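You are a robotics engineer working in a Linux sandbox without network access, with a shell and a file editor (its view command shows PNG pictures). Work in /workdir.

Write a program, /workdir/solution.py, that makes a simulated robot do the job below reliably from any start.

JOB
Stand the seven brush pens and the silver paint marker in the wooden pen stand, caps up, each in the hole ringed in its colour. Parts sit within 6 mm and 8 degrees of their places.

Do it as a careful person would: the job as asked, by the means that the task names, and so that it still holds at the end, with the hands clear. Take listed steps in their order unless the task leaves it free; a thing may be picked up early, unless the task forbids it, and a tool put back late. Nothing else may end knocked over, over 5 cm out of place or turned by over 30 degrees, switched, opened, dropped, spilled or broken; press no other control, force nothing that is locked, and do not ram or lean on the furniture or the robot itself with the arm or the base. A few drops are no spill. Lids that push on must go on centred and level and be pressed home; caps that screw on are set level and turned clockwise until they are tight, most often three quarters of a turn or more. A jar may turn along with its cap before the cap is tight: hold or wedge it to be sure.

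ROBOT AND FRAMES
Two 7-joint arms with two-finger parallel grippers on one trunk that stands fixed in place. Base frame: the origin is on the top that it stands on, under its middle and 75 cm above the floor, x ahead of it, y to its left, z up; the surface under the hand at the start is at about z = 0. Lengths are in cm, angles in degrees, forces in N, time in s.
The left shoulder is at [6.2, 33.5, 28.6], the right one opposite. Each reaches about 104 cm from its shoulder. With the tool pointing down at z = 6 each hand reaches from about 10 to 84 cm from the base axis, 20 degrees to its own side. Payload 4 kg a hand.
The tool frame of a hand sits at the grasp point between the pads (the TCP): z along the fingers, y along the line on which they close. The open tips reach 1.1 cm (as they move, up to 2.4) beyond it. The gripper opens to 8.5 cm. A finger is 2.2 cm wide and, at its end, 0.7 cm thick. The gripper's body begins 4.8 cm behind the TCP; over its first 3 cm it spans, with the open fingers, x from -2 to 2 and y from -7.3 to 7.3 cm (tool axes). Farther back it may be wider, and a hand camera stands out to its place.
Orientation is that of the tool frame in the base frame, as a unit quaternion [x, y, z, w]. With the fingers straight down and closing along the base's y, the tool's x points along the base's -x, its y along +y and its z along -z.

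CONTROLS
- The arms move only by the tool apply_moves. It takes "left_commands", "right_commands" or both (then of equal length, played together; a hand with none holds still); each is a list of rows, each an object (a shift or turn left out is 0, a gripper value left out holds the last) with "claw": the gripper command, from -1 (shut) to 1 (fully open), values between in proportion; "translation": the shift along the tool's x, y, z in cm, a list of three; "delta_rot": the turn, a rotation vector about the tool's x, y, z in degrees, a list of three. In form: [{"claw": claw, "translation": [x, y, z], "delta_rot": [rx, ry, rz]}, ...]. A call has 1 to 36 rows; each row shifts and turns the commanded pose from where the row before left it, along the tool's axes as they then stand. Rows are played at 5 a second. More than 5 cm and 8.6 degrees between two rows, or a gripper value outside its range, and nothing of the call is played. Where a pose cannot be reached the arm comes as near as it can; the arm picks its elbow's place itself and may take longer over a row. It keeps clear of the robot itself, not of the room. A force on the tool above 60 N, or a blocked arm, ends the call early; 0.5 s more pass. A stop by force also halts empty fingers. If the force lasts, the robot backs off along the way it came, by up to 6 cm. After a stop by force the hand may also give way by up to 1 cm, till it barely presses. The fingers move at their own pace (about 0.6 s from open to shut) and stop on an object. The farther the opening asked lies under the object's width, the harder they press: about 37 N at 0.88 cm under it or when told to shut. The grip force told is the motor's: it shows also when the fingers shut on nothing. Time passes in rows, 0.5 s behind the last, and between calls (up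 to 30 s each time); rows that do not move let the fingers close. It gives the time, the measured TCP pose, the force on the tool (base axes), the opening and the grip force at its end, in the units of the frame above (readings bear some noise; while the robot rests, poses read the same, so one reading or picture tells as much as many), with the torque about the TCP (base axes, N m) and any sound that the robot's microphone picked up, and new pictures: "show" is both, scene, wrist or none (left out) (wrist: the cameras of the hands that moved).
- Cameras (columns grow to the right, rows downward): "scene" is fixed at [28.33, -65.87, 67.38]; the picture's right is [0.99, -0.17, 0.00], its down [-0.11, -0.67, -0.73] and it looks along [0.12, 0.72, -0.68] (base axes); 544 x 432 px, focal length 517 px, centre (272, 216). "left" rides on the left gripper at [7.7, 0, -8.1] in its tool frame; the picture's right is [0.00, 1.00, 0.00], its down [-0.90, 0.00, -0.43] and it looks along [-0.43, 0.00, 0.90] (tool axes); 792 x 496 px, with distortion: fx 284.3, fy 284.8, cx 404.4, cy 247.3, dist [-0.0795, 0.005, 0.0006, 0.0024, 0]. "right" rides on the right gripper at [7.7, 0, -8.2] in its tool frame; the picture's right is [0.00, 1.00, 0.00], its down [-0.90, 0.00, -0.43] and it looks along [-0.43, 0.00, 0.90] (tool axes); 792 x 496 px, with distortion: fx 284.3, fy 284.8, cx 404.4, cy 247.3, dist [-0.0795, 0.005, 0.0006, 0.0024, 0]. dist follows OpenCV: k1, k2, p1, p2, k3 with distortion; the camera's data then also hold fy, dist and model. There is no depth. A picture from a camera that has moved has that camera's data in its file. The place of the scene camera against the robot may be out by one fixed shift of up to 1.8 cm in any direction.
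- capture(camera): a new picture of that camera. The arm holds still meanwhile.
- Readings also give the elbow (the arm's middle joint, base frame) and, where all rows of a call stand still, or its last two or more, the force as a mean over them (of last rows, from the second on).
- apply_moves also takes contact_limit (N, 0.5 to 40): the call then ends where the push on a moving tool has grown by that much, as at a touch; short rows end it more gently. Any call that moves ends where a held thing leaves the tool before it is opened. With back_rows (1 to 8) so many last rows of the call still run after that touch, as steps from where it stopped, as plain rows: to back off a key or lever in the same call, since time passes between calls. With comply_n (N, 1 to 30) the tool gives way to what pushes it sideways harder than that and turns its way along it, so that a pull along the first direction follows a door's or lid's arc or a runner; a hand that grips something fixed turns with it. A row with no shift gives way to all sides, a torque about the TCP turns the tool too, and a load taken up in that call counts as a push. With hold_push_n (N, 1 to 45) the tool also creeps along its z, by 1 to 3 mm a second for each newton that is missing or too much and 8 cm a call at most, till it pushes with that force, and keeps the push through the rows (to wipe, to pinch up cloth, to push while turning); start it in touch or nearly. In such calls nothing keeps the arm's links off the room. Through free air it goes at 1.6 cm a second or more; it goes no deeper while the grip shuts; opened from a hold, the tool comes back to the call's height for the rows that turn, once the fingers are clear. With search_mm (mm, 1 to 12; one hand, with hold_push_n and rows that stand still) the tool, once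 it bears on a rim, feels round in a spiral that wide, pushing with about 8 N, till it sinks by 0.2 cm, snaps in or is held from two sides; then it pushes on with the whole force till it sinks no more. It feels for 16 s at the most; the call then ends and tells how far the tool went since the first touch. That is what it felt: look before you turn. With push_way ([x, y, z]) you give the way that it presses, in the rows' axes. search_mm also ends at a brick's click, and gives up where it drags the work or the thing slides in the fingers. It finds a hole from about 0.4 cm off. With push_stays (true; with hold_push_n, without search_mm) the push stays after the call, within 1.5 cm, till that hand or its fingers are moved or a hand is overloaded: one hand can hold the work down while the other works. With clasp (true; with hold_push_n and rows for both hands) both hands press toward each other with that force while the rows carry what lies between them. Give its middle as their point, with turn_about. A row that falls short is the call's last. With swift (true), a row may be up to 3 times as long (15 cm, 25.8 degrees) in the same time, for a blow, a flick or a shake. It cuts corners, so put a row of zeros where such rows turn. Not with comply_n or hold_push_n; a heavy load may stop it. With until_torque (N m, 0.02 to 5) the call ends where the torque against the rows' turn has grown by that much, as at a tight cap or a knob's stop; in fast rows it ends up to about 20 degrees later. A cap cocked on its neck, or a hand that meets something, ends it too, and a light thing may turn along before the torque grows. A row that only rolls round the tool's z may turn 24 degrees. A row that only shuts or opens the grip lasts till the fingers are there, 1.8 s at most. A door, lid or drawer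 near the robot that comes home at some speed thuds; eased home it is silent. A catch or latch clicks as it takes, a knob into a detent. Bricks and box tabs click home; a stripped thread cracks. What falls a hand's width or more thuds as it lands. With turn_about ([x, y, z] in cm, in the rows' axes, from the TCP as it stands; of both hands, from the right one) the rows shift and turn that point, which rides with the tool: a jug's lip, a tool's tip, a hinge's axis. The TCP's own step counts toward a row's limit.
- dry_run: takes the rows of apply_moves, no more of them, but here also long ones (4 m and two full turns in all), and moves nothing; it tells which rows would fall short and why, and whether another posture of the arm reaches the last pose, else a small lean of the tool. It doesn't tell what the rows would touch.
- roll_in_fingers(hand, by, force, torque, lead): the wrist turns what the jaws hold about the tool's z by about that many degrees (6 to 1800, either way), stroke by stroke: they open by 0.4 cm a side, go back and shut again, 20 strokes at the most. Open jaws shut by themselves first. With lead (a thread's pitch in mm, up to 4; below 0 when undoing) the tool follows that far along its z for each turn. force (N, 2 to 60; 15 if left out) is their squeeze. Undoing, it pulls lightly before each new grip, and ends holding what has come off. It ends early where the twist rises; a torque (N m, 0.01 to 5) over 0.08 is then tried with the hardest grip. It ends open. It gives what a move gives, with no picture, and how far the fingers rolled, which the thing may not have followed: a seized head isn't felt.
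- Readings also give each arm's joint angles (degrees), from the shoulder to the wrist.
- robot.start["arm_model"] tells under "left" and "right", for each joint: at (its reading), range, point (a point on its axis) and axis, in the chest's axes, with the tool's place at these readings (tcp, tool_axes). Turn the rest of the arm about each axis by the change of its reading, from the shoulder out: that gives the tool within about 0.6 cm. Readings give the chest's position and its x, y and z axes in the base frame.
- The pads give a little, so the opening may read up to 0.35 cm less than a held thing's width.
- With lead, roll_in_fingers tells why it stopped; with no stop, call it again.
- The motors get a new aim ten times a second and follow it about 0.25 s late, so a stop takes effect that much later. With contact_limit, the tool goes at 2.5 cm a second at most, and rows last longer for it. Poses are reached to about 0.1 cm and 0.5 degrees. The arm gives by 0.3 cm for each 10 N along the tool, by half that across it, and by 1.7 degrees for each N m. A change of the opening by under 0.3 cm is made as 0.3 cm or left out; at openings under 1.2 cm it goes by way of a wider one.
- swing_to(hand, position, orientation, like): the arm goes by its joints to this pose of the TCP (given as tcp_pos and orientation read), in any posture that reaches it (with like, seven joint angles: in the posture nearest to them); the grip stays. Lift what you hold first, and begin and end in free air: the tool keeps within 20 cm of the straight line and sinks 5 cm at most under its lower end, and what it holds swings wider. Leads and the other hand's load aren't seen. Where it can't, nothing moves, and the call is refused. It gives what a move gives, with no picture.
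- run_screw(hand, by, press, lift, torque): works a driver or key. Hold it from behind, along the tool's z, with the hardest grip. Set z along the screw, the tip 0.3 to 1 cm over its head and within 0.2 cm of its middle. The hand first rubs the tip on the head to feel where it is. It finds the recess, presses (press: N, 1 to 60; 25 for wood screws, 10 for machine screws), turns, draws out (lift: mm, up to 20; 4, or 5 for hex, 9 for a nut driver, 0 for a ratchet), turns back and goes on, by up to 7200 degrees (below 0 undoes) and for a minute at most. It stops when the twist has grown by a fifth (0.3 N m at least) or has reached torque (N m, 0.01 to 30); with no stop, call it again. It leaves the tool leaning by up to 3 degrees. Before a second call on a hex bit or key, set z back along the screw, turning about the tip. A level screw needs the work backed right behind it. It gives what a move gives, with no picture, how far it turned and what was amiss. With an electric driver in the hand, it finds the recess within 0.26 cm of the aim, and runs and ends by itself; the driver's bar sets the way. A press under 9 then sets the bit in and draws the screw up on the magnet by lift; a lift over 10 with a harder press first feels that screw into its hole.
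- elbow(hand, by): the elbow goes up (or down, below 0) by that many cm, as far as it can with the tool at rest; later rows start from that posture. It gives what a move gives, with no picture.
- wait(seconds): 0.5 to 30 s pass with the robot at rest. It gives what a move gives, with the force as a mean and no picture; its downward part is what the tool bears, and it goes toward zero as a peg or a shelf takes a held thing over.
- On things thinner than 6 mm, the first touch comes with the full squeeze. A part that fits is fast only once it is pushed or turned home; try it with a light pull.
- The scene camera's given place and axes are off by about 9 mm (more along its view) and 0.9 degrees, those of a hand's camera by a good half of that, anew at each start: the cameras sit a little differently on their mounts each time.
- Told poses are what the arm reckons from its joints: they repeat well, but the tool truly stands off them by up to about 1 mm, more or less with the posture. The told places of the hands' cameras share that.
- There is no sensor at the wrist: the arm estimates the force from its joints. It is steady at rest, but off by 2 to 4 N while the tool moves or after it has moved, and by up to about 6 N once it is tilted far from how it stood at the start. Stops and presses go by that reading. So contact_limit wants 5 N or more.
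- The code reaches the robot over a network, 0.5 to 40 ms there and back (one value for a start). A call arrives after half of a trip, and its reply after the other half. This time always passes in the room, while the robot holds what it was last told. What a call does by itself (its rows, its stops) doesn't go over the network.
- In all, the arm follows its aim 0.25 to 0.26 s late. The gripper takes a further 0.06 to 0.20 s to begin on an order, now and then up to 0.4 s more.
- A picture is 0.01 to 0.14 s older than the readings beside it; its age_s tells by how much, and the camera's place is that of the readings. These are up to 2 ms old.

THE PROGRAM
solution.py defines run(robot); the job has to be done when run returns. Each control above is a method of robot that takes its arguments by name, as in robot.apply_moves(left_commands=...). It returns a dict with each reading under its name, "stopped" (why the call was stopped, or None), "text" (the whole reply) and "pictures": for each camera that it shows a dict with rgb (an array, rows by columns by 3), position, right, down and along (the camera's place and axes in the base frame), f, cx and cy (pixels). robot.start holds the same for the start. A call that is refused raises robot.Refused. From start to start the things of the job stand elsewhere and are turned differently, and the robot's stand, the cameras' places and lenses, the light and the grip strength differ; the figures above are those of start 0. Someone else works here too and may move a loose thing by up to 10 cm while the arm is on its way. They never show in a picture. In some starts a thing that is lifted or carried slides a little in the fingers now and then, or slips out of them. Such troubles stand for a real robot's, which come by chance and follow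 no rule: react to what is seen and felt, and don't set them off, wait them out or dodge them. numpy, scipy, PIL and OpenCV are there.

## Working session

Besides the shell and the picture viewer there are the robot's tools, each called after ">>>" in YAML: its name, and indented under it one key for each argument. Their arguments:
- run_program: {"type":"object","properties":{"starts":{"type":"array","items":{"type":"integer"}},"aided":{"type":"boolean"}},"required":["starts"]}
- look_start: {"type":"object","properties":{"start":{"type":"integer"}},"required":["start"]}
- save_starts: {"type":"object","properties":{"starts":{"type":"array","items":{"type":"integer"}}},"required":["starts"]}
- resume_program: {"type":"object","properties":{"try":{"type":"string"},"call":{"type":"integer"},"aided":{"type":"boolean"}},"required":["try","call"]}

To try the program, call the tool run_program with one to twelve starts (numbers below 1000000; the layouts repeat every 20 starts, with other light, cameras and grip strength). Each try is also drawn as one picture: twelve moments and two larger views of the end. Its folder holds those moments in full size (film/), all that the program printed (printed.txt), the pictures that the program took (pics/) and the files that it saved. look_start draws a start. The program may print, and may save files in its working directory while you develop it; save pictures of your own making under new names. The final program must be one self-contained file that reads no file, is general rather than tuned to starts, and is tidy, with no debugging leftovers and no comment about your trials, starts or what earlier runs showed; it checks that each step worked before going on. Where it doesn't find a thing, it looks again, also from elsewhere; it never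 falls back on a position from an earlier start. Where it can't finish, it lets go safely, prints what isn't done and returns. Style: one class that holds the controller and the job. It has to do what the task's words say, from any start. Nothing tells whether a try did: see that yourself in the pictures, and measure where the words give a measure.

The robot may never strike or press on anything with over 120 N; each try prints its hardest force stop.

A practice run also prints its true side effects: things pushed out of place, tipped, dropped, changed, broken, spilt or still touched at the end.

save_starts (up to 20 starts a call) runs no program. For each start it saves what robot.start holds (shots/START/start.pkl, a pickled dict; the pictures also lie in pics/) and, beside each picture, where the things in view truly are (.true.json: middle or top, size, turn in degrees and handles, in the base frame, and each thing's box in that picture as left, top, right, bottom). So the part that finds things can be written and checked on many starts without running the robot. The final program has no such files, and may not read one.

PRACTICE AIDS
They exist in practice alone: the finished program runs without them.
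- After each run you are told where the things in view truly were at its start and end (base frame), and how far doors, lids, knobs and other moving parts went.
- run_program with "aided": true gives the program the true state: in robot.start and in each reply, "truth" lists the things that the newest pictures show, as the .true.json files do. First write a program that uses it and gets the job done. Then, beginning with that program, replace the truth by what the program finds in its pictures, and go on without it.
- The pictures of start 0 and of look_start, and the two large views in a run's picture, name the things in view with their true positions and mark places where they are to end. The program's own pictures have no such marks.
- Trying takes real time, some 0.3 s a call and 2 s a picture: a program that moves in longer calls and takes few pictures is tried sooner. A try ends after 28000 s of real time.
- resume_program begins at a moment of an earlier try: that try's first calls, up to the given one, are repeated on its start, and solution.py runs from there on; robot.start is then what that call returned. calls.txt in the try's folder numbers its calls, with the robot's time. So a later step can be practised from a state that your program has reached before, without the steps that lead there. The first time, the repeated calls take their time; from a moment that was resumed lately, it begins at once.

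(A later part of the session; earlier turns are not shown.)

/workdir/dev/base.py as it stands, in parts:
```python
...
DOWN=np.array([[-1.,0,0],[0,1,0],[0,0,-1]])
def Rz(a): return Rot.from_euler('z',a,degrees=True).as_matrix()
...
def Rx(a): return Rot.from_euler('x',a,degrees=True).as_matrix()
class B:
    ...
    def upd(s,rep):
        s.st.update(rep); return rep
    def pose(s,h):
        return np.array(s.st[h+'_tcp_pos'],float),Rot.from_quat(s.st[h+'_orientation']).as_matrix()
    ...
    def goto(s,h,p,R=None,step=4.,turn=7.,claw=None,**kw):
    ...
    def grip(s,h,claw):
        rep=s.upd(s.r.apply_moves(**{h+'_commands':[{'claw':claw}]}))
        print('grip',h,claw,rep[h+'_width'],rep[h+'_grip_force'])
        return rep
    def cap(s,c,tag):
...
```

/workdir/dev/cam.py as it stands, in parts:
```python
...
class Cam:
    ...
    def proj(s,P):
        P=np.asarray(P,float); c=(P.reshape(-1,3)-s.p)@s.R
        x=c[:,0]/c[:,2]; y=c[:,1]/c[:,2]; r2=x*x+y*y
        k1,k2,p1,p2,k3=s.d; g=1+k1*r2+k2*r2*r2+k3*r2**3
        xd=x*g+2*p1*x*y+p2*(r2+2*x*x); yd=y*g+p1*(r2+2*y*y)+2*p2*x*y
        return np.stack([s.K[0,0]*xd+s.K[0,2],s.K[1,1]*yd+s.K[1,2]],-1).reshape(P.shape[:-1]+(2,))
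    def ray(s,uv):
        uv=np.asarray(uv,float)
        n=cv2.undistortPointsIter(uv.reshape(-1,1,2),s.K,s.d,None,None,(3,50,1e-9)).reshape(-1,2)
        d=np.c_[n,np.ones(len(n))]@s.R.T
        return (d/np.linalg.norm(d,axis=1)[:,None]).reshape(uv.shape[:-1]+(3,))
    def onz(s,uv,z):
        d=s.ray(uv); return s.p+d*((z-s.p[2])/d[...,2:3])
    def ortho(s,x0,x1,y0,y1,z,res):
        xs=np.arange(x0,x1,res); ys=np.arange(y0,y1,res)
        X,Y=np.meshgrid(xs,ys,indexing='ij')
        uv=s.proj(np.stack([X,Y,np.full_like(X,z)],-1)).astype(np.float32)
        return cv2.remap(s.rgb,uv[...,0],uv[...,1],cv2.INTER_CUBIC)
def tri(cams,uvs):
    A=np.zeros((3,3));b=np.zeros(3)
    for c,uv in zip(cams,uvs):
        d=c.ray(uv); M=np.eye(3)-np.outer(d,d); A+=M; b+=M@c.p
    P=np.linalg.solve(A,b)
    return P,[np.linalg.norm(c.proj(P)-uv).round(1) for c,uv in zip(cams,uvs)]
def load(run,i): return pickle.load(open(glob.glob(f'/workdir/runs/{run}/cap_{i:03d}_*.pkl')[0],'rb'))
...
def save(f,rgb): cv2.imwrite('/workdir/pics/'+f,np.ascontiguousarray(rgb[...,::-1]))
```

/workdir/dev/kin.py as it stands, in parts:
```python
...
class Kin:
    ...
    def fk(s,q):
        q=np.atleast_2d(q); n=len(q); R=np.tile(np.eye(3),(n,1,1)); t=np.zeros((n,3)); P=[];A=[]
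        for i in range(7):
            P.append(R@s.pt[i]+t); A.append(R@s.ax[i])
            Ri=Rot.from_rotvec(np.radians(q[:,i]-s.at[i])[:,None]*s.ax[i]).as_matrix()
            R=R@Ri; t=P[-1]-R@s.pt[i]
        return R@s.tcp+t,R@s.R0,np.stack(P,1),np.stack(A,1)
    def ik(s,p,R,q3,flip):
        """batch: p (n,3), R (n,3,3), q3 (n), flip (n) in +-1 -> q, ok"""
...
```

View /workdir/pics/m3.png

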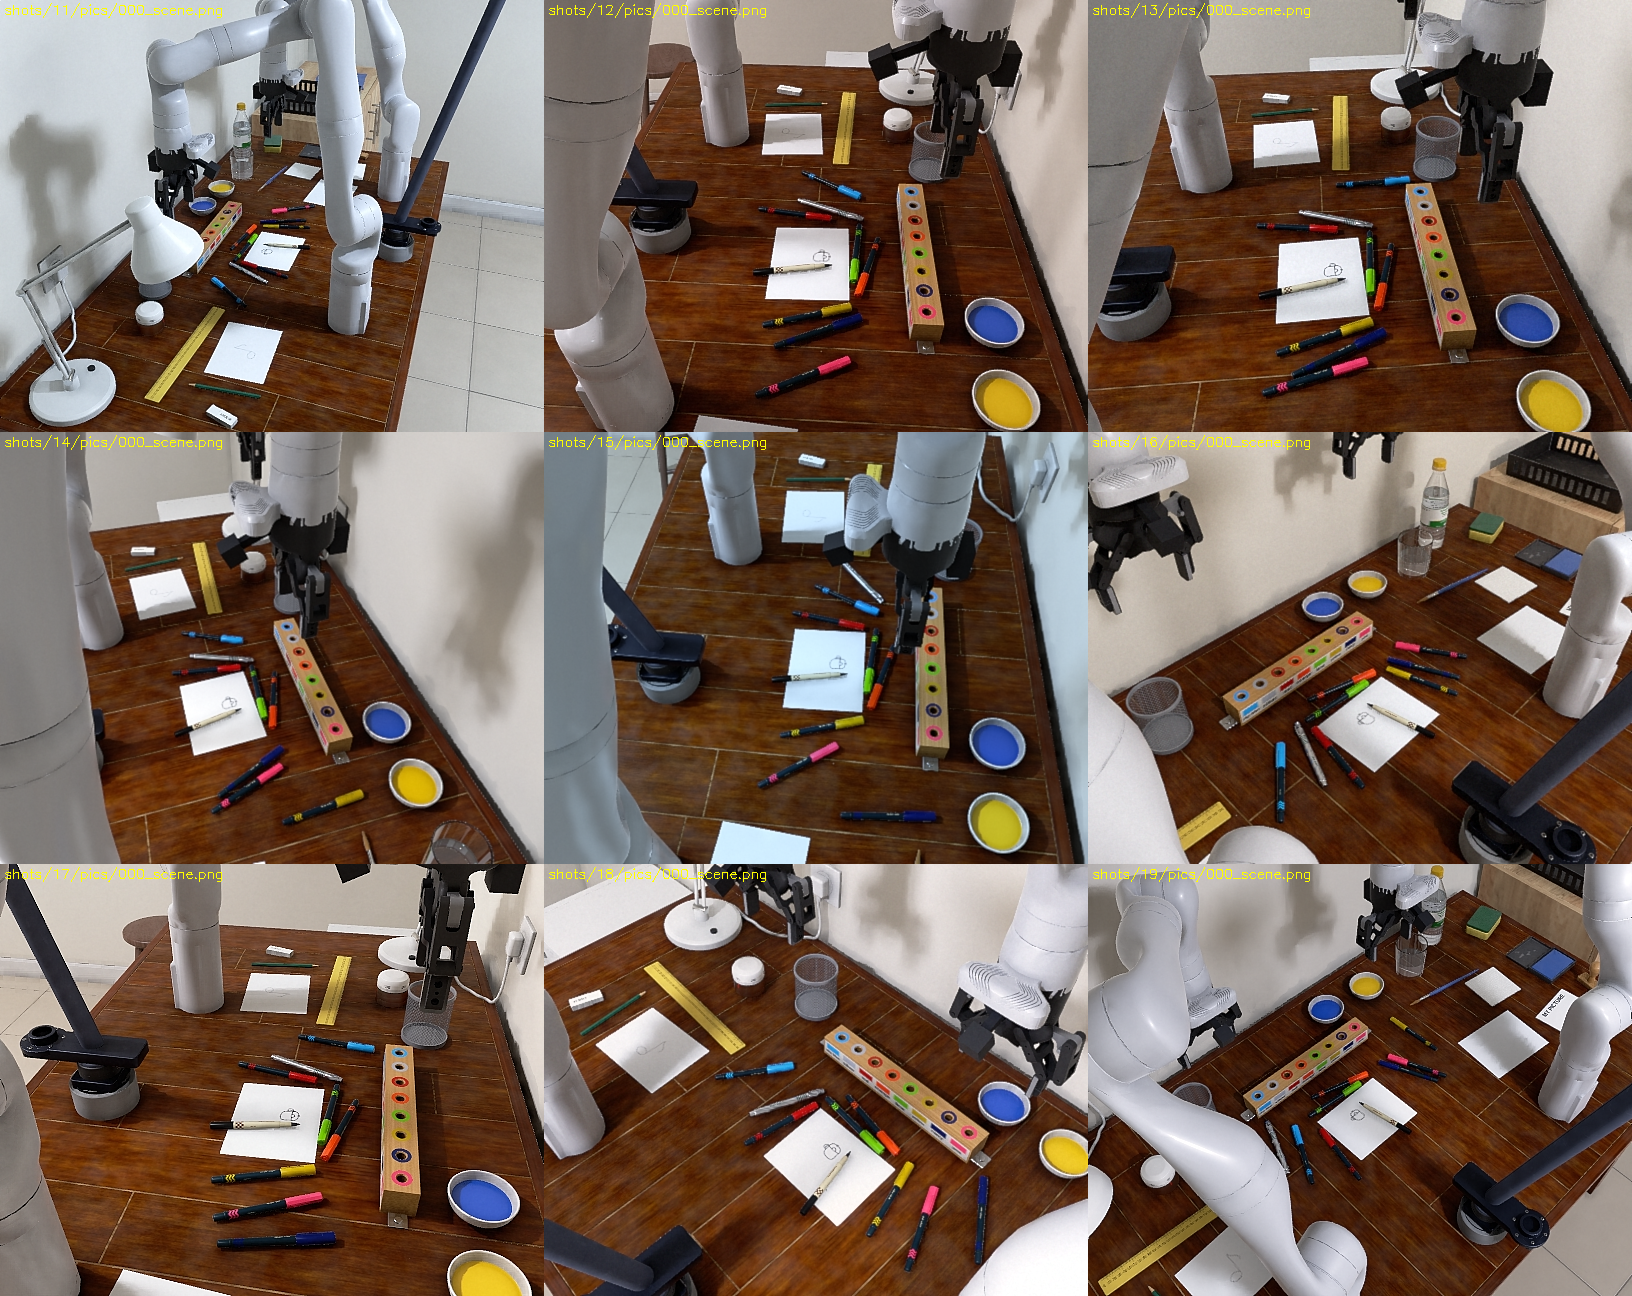

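```bash
cd /workdir; cat >> dev/base.py <<'E'
    def q(s,h): return np.array(s.st[h+'_joint angles'],float)
    def swing(s,h,q):
        k=s.kin[h]; p,R,_,_=k.fk(q); t0=s.st['time']
        try: rep=s.upd(s.r.swing_to(hand=h,position=list(p[0]),orientation=list(Rot.from_matrix(R[0]).as_quat()),like=list(map(float,q))))
        except s.r.Refused as e:
            print('REFUSED',e); return None
        p1,R1=s.pose(h)
        print('swing',h,np.round(q,1),'dq',(s.q(h)-q).round(1),'err',(p1-p[0]).round(2),'stop',rep['stopped'],'F',rep[h+'_contact_force'],'dt',round(rep['time']-t0,1))
        return rep
    def swingpose(s,h,p,R,q3s=(0,-15,15,-30,30),margin=15):
        k=s.kin[h]; best=None
        for q3 in q3s:
            for f in (1,-1):
                q,ok=k.ik(np.array(p,float),R,q3,f); q=q[0]
                if not ok[0] or np.any(np.abs(q[[4,6]])>175-margin): continue
                c=np.abs(q-s.q(h)).sum()+abs(q3)
                if best is None or c<best[0]: best=(c,q)
        if best is None: print('no ik',p); return None
        return s.swing(h,best[1])
E
cat dev/base.py dev/kin.py > solution.py; cat >> solution.py <<'E'
def run(robot):
    np.set_printoptions(suppress=True,linewidth=200)
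    b=B(robot); b.kin={h:Kin(robot.start,h) for h in('left','right')}
    rep=b.swingpose('left',[30,20,22],DOWN); print(rep['text'])
    H=np.array([[0,1,0],[0,0,1],[1,0,0.]])
    b.swingpose('right',[42,-25,30],DOWN)
    b.swingpose('right',[38,-8,28],Rx(-10)@H); b.cap('right','lamp')
    b.goto('right',[48,-8,30],Rz(10)@Rx(10)@H); b.cap('right','lamp')
    b.goto('right',[30,0,24],Rx(0)@H); b.cap('right','hand')
    b.grip('left',-0.6); b.cap('right','hand')
    b.swingpose('left',[30,20,22],Rz(90)@DOWN); b.cap('right','hand')
    b.swingpose('left',[20,28,25],DOWN); b.cap('right','lamp')
    b.goto('right',[45,0,35],Rx(15)@H); b.cap('right','lamp')
E
```

```text
(no output)
```

>>> run_program:
  starts: [0]

```text
start 0: the program ran to its end; ended at 27 s after 15 calls; force stops 0; side effects: none; picture: runs/004_start0/film.png
truly, at the start (base frame, cm): sky blue brush pen middle [30.8, 17.5, 0.6], turned -127.0 degrees; paint marker middle [29.6, 8.2, 0.6], turned -112.0 degrees; red brush pen middle [25.8, 5.6, 0.6], turned -99.0 degrees; orange brush pen middle [37.6, -4.6, 0.6], turned 161.0 degrees; lime brush pen middle [34.9, -2.3, 0.6], turned 175.0 degrees; yellow brush pen middle [26.9, -17.2, 0.6], turned -73.0 degrees; navy brush pen middle [28.8, -20.1, 0.6], turned -66.0 degrees; pink brush pen middle [33.4, -28.7, 0.6], turned -62.0 degrees; dish of yellow paint middle [54.0, -30.5, 1.5], turned -90.0 degrees; pink pen cap middle [37.9, -26.3, 0.7], turned -62.0 degrees; dish of blue paint middle [55.0, -18.0, 1.5], turned -90.0 degrees; lid middle [57.0, -57.0, 21.0], turned -90.0 degrees; rinsing glass middle [52.0, -44.0, 4.6], turned -90.0 degrees; sky blue pen cap middle [35.0, 14.5, 0.6], turned -127.0 degrees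; paint marker cap middle [34.9, 6.1, 0.6], turned -112.0 degrees; navy pen cap middle [33.5, -17.9, 0.7], turned -66.0 degrees
truly, at the end (base frame, cm): sky blue brush pen middle [30.8, 17.5, 0.6], turned -127.0 degrees; paint marker middle [29.6, 8.2, 0.6], turned -112.0 degrees; red brush pen middle [25.8, 5.6, 0.6], turned -99.0 degrees; orange brush pen middle [37.6, -4.6, 0.6], turned 161.0 degrees; lime brush pen middle [34.9, -2.3, 0.6], turned 175.0 degrees; yellow brush pen middle [26.9, -17.2, 0.6], turned -73.0 degrees; navy brush pen middle [28.8, -20.1, 0.6], turned -66.0 degrees; pink brush pen middle [33.4, -28.7, 0.6], turned -62.0 degrees; pencil sketch middle [20.5, 35.0, 0.0], its own corners [[13.3, 42.9, 0.0], [14.5, 26.2, 0.0], [27.7, 27.1, 0.0], [26.5, 43.8, 0.0]], 100% lying open; ruler middle [32.5, 39.0, 0.2], turned -93.0 degrees; graphite pencil middle [20.5, 47.5, 0.3], turned -84.0 degrees; sky blue pen cap middle [35.0, 14.5, 0.6], turned -127.0 degrees; dial middle [44.0, 35.0, 4.8], turned to 0.0 degrees (shut 0.0, open 355.0); kitchen timer middle [44.0, 35.0, 1.7], turned -80.0 degrees; red pen cap middle [30.9, 4.7, 0.6], turned -99.0 degrees; eraser middle [18.0, 54.0, 0.6], turned -15.0 degrees
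truly, parts that move: dial turns from 0 (shut) to 355 (open) degrees: 0 at the start, 0 to 0 on the way, 0 at the end
swing left [ 13.7   2.3 -15.  122.1   0.7  55.7 150.9] dq [-5.   0.4 -5.  -0.3  0.4  0.2 -0.2] err [ 0.06  0.06 -0.06] stop None F [0.5, 0.9, 1.2] dt 2.3
time: 2.3
left_tcp_pos: [30.05, 20.03, 21.94]
left_orientation: [0.0, 1.0, 0.001, -0.002]
left_contact_force: [0.5, 0.9, 1.2]
left_moment: [-0.33, 0.32, -0.08]
left_width: 8.53
left_grip_force: 0.0
left_joint angles: [8.7, 2.7, -20.0, 121.8, 1.1, 55.9, 150.7]
left_elbow: [7.79, 33.3, 70.61]
right_tcp_pos: [47.43, -26.52, 32.99]
right_orientation: [0.001, 1.0, 0.0, 0.0]
right_contact_force: [0.1, 0.1, 0.0]
right_moment: [0.0, 0.0, 0.01]
right_width: 8.53
right_grip_force: 0.0
right_joint angles: [-35.7, 32.4, -76.1, 83.0, 31.4, 88.5, 141.1]
right_elbow: [23.29, -46.7, 64.41]
chest position: [-0.0, 0.0, 28.59]
chest axes: [[1.0, 0.0, 0.0], [0.0, 1.0, 0.0], [0.0, 0.0, 1.0]]
no ik [42, -25, 30]
swing right [-31.8  38.4 -30.  128.6 -73.5  65.7 159. ] dq [-0.  -0.   0.1  0.1  0.   0.1  0.2] err [-0.02  0.    0.01] stop None F [-3.4, 1.3, 0.8] dt 6.1
dict_keys(['stopped', 'text', 'taken', 'pictures']) taken
goto right [48. -8. 30.] err [ 0.   -0.03 -0.07] [ 0.08 -0.04 -0.  ] stop None F [-3.6, 0.6, 0.5] w 8.53 q [-26.5, 60.6, -32.6, 99.5, -65.6, 82.8, 147.9] t 9.8
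goto right [30.  0. 24.] err [0.02 0.07 0.14] [0.   0.11 0.11] stop None F [-3.9, 0.1, 0.2] w 8.53 q [-41.3, 116.4, -96.0, 143.2, -59.4, -25.2, 163.0] t 13.4
grip left -0.6 1.68 0.0
swing left [ 13.6   2.3 -15.  122.    0.7  55.7  61. ] dq [-1.9  0.1 -1.7  0.1 -0.1 -0.1  0.4] err [ 0.02  0.02 -0.05] stop None F [-1.4, 1.8, 3.4] dt 5.3
swing left [ 43.  -21.   15.  133.    5.7  67.5 148.8] dq [-0.5 -0.  -0.3 -0.1 -0.  -0.1  0.2] err [ 0.04 -0.    0.01] stop None F [2.1, 1.7, 0.3] dt 5.2
goto right [45.  0. 35.] err [-0.03  0.03 -0.08] [ 0.13 -0.3  -0.1 ] stop None F [-4.7, 1.7, 1.0] w 8.53 q [-38.8, 85.6, -79.9, 116.1, -62.3, 28.8, 152.4] t 27.4
```

```bash
cd /workdir; ls runs/004_start0/pics | grep png; cd dev; python3 - <<'E'
from cam import *
ims=[load('004_start0',i)['rgb'] for i in (0,1,3,4,5,6)]
save('a.png',np.vstack([np.hstack(ims[i:i+2]) for i in (0,2,4)]))
E
```

```text
000_left.png
000_right.png
000_scene.png
004_right.png
006_right.png
009_right.png
011_right.png
014_right.png
017_right.png
019_right.png
```

View /workdir/pics/a.png

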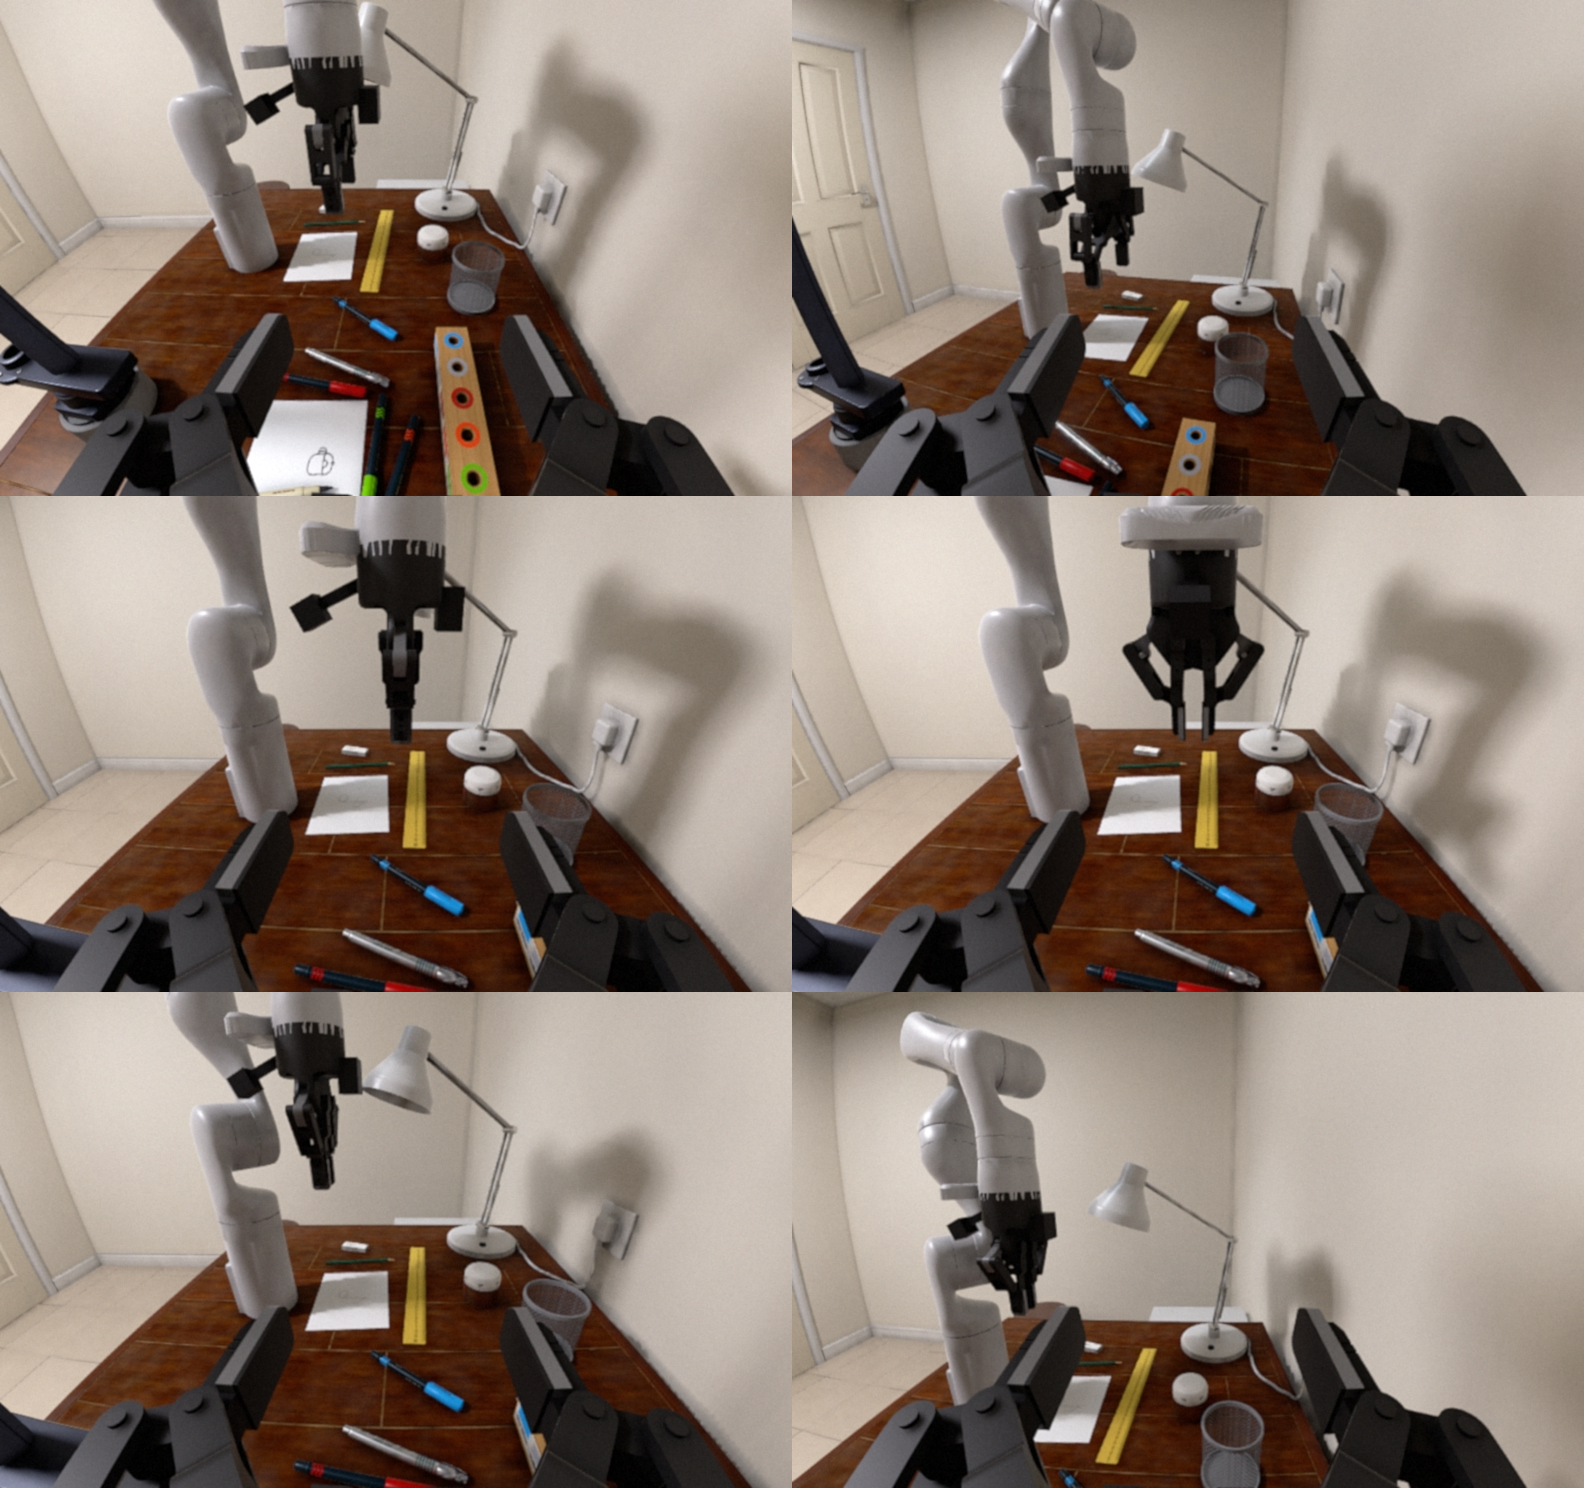

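```bash
cd /workdir/dev; python3 - <<'E'
from cam import *
np.set_printoptions(precision=1,suppress=True)
C=[Cam(load('004_start0',i)) for i in (0,1,3,4,5,6)]
print('shade top',tri([C[0],C[1],C[4],C[5]],[(376,3),(1176-792,131),(420,1027-992),(1137-792,1164-992)]))
print('shade bottom',tri([C[1],C[4],C[5]],[(1160-792,183),(397,1098-992),(1119-792,1218-992)]))
print('shade left',C[4].ray((363,1088-992)), tri([C[4],C[5]],[(363,1088-992),(1088-792,1208-992)]))
print('shade right',tri([C[4],C[5]],[(431,1110-992),(1149-792,1229-992)]))
print('elbow',tri([C[0],C[1],C[4],C[5]],[(473,99),(1264-792,204),(511,1129-992),(1231-792,1240-992)]))
print('pot top',tri([C[0],C[1],C[4],C[5]],[(478,256),(1242-792,346),(557,1297-992),(1232-792,1420-992)]))
print('wall',C[0].onz((540,290),0),C[0].onz((600,390),0))
print('mast', tri([C[0],C[1]],[(137,352),(903-792,378)]))
out=[]
for i,ax in ((3,0),(4,1)):
    d=load('004_start0',i); c=Cam(d); p,R=d['left_pose']
    res=0.035
    us=np.arange(-12,12,res); zs=np.arange(-20,5,res)
    Z,U=np.meshgrid(zs,us,indexing='ij')
    P=p+U[...,None]*R[:,ax]+Z[...,None]*R[:,2]
    uv=c.proj(P).astype(np.float32)
    g=(255*(c.rgb/255.)**0.6).astype(np.uint8)
    im=cv2.remap(g,uv[...,0],uv[...,1],cv2.INTER_CUBIC)
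    for u in range(-12,12,2):
        cv2.line(im,(int((u+12)/res),0),(int((u+12)/res),im.shape[0]),(0,255,0) if u==0 else (90,90,200),1); cv2.putText(im,str(u),(int((u+12)/res)+2,12),0,.4,(255,255,0))
    for z in range(-20,5,2):
        cv2.line(im,(0,int((z+20)/res)),(im.shape[1],int((z+20)/res)),(0,255,0) if z==0 else (90,90,200),1); cv2.putText(im,str(z),(2,int((z+20)/res)-2),0,.4,(255,255,0))
    out.append(im); print(c.p,p)
save('a2.png',np.hstack(out))
E
```

```text
shade top (array([32.8, 49.8, 44.7]), [np.float64(1.7), np.float64(1.2), np.float64(0.9), np.float64(1.0)])
shade bottom (array([28.7, 49.9, 33.2]), [np.float64(1.9), np.float64(1.0), np.float64(1.5)])
shade left [-0.1  1.   0.1] (array([22.5, 48.9, 35.4]), [np.float64(1.9), np.float64(1.6)])
shade right (array([35. , 48.8, 31.2]), [np.float64(0.1), np.float64(0.1)])
elbow (array([53.8, 57.8, 27.4]), [np.float64(1.5), np.float64(1.2), np.float64(0.5), np.float64(2.0)])
pot top (array([49.9, 21.6,  9.5]), [np.float64(0.6), np.float64(0.6), np.float64(1.6), np.float64(2.4)])
wall [63.5 23.3  0. ] [64.6  3.7  0. ]
mast (array([10.7,  0.6, 13.1]), [np.float64(2.0), np.float64(1.9)])
[30.  -8.1 31.8] [30.  20.  21.9]
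[30.  -8.1 31.8] [30.  20.  21.9]
```

View /workdir/pics/a2.png

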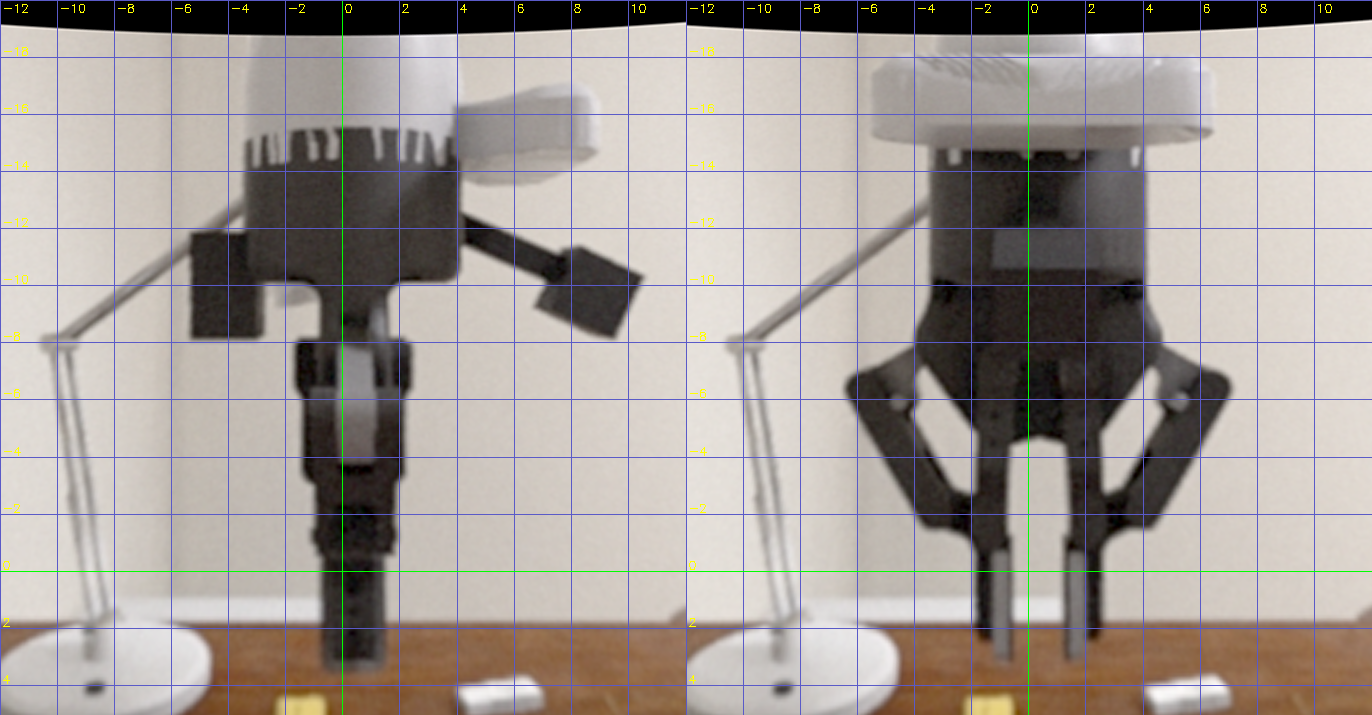

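```bash
cd /workdir/dev; cat > rings.py <<'E'
import sys; sys.path.insert(0,'/workdir/dev')
from cam import *
from scipy import ndimage
def find(c,z=3.2,res=0.1):
    x0,y0=15,-50
    im=c.ortho(x0,70,y0,50,z,res).astype(np.float32)
    L=im@np.array([.4,.45,.15],np.float32)
    s=cv2.GaussianBlur(L,(0,0),0.2/res)
    k=int(round(1.75/res)); offs=[(int(round(k*np.cos(a))),int(round(k*np.sin(a)))) for a in np.arange(8)*np.pi/4]
    outer=np.min([np.roll(s,o,(0,1)) for o in offs],0)
    sc=(outer-s)/(outer+s+20)
    pk=np.argwhere((sc==ndimage.maximum_filter(sc,15))&(sc>0.15))
    best=(0,None)
    sm=ndimage.maximum_filter(sc,3)
    for i in range(len(pk)):
        for j in range(i):
            if abs(np.linalg.norm(pk[i]-pk[j])*res-28)<1.5:
                pts=np.linspace(pk[i],pk[j],8).round().astype(int)
                v=np.sort(sm[pts[:,0],pts[:,1]])[:4].mean()
                if v>best[0]: best=(v,pts[[0,-1]]*res+[x0,y0])
    return best,len(pk)
if __name__=='__main__':
  for st in range(20):
    d=pickle.load(open(f'../shots/{st}/start.pkl','rb'))
    for h in('left','right'):
        b,n=find(Cam(d['pictures'][h])); print(st,h,n,round(b[0],2),None if b[1] is None else b[1].round(1).tolist(),end=' | ')
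    print()
E
python3 rings.py
```

```text
0 left 48 0.66 [[45.5, 9.9], [45.2, -17.9]] | 0 right 42 0.71 [[45.2, 11.3], [45.2, -18.0]] | 
1 left 32 0.61 [[49.5, 15.5], [49.2, -12.1]] | 1 right 45 0.69 [[49.9, 16.4], [49.9, -12.9]] | 
2 left 46 0.73 [[49.0, 14.9], [48.7, -14.0]] | 2 right 47 0.73 [[50.0, -12.4], [49.8, 16.4]] | 
3 left 49 0.65 [[44.4, 19.0], [44.4, -10.0]] | 3 right 45 0.74 [[44.7, 19.6], [44.6, -8.7]] | 
4 left 46 0.73 [[44.9, 5.0], [44.9, -23.3]] | 4 right 45 0.72 [[45.5, 6.2], [45.5, -22.9]] | 
5 left 62 0.72 [[50.1, -8.5], [49.9, 19.9]] | 5 right 48 0.66 [[49.8, -8.2], [49.6, 19.8]] | 
6 left 43 0.74 [[45.1, 4.2], [45.1, -24.8]] | 6 right 46 0.73 [[46.0, 5.9], [45.7, -22.8]] | 
7 left 53 0.73 [[49.5, 14.5], [49.5, -14.1]] | 7 right 35 0.6 [[50.8, -13.5], [50.7, 15.1]] | 
8 left 45 0.73 [[50.1, 14.2], [49.7, -14.2]] | 8 right 32 0.66 [[50.4, 14.7], [50.4, -13.4]] | 
9 left 53 0.72 [[44.4, 10.3], [44.2, -18.4]] | 9 right 31 0.77 [[44.9, -18.4], [44.7, 9.4]] | 
10 left 47 0.65 [[50.3, 14.7], [50.1, -13.2]] | 10 right 43 0.68 [[50.3, 15.9], [50.3, -13.0]] | 
11 left 48 0.63 [[50.6, 24.3], [50.6, -4.8]] | 11 right 27 0.56 [[51.0, -3.1], [50.7, 25.5]] | 
12 left 51 0.63 [[45.7, 10.0], [45.5, -18.2]] | 12 right 34 0.68 [[45.3, -18.8], [45.2, 10.0]] | 
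13 left 42 0.69 [[45.2, -9.1], [45.1, 19.3]] | 13 right 43 0.74 [[45.3, -8.7], [45.2, 20.5]] | 
14 left 42 0.71 [[44.8, 19.0], [44.8, -9.9]] | 14 right 43 0.67 [[45.6, -8.1], [45.5, 21.2]] | 
15 left 43 0.73 [[45.4, 19.4], [45.4, -9.8]] | 15 right 38 0.65 [[44.8, 20.6], [44.8, -7.5]] | 
16 left 58 0.7 [[44.6, 8.9], [44.5, -20.0]] | 16 right 36 0.72 [[44.9, -18.1], [44.8, 10.3]] | 
17 left 52 0.34 [[46.1, 17.5], [45.4, -11.5]] | 17 right 42 0.74 [[44.3, 14.8], [44.3, -13.5]] | 
18 left 40 0.56 [[49.6, 14.1], [49.2, -14.4]] | 18 right 40 0.6 [[50.9, 15.4], [50.9, -13.1]] | 
19 left 42 0.71 [[49.5, 14.8], [49.4, -13.3]] | 19 right 50 0.67 [[49.8, -13.0], [49.5, 15.1]] | 
```

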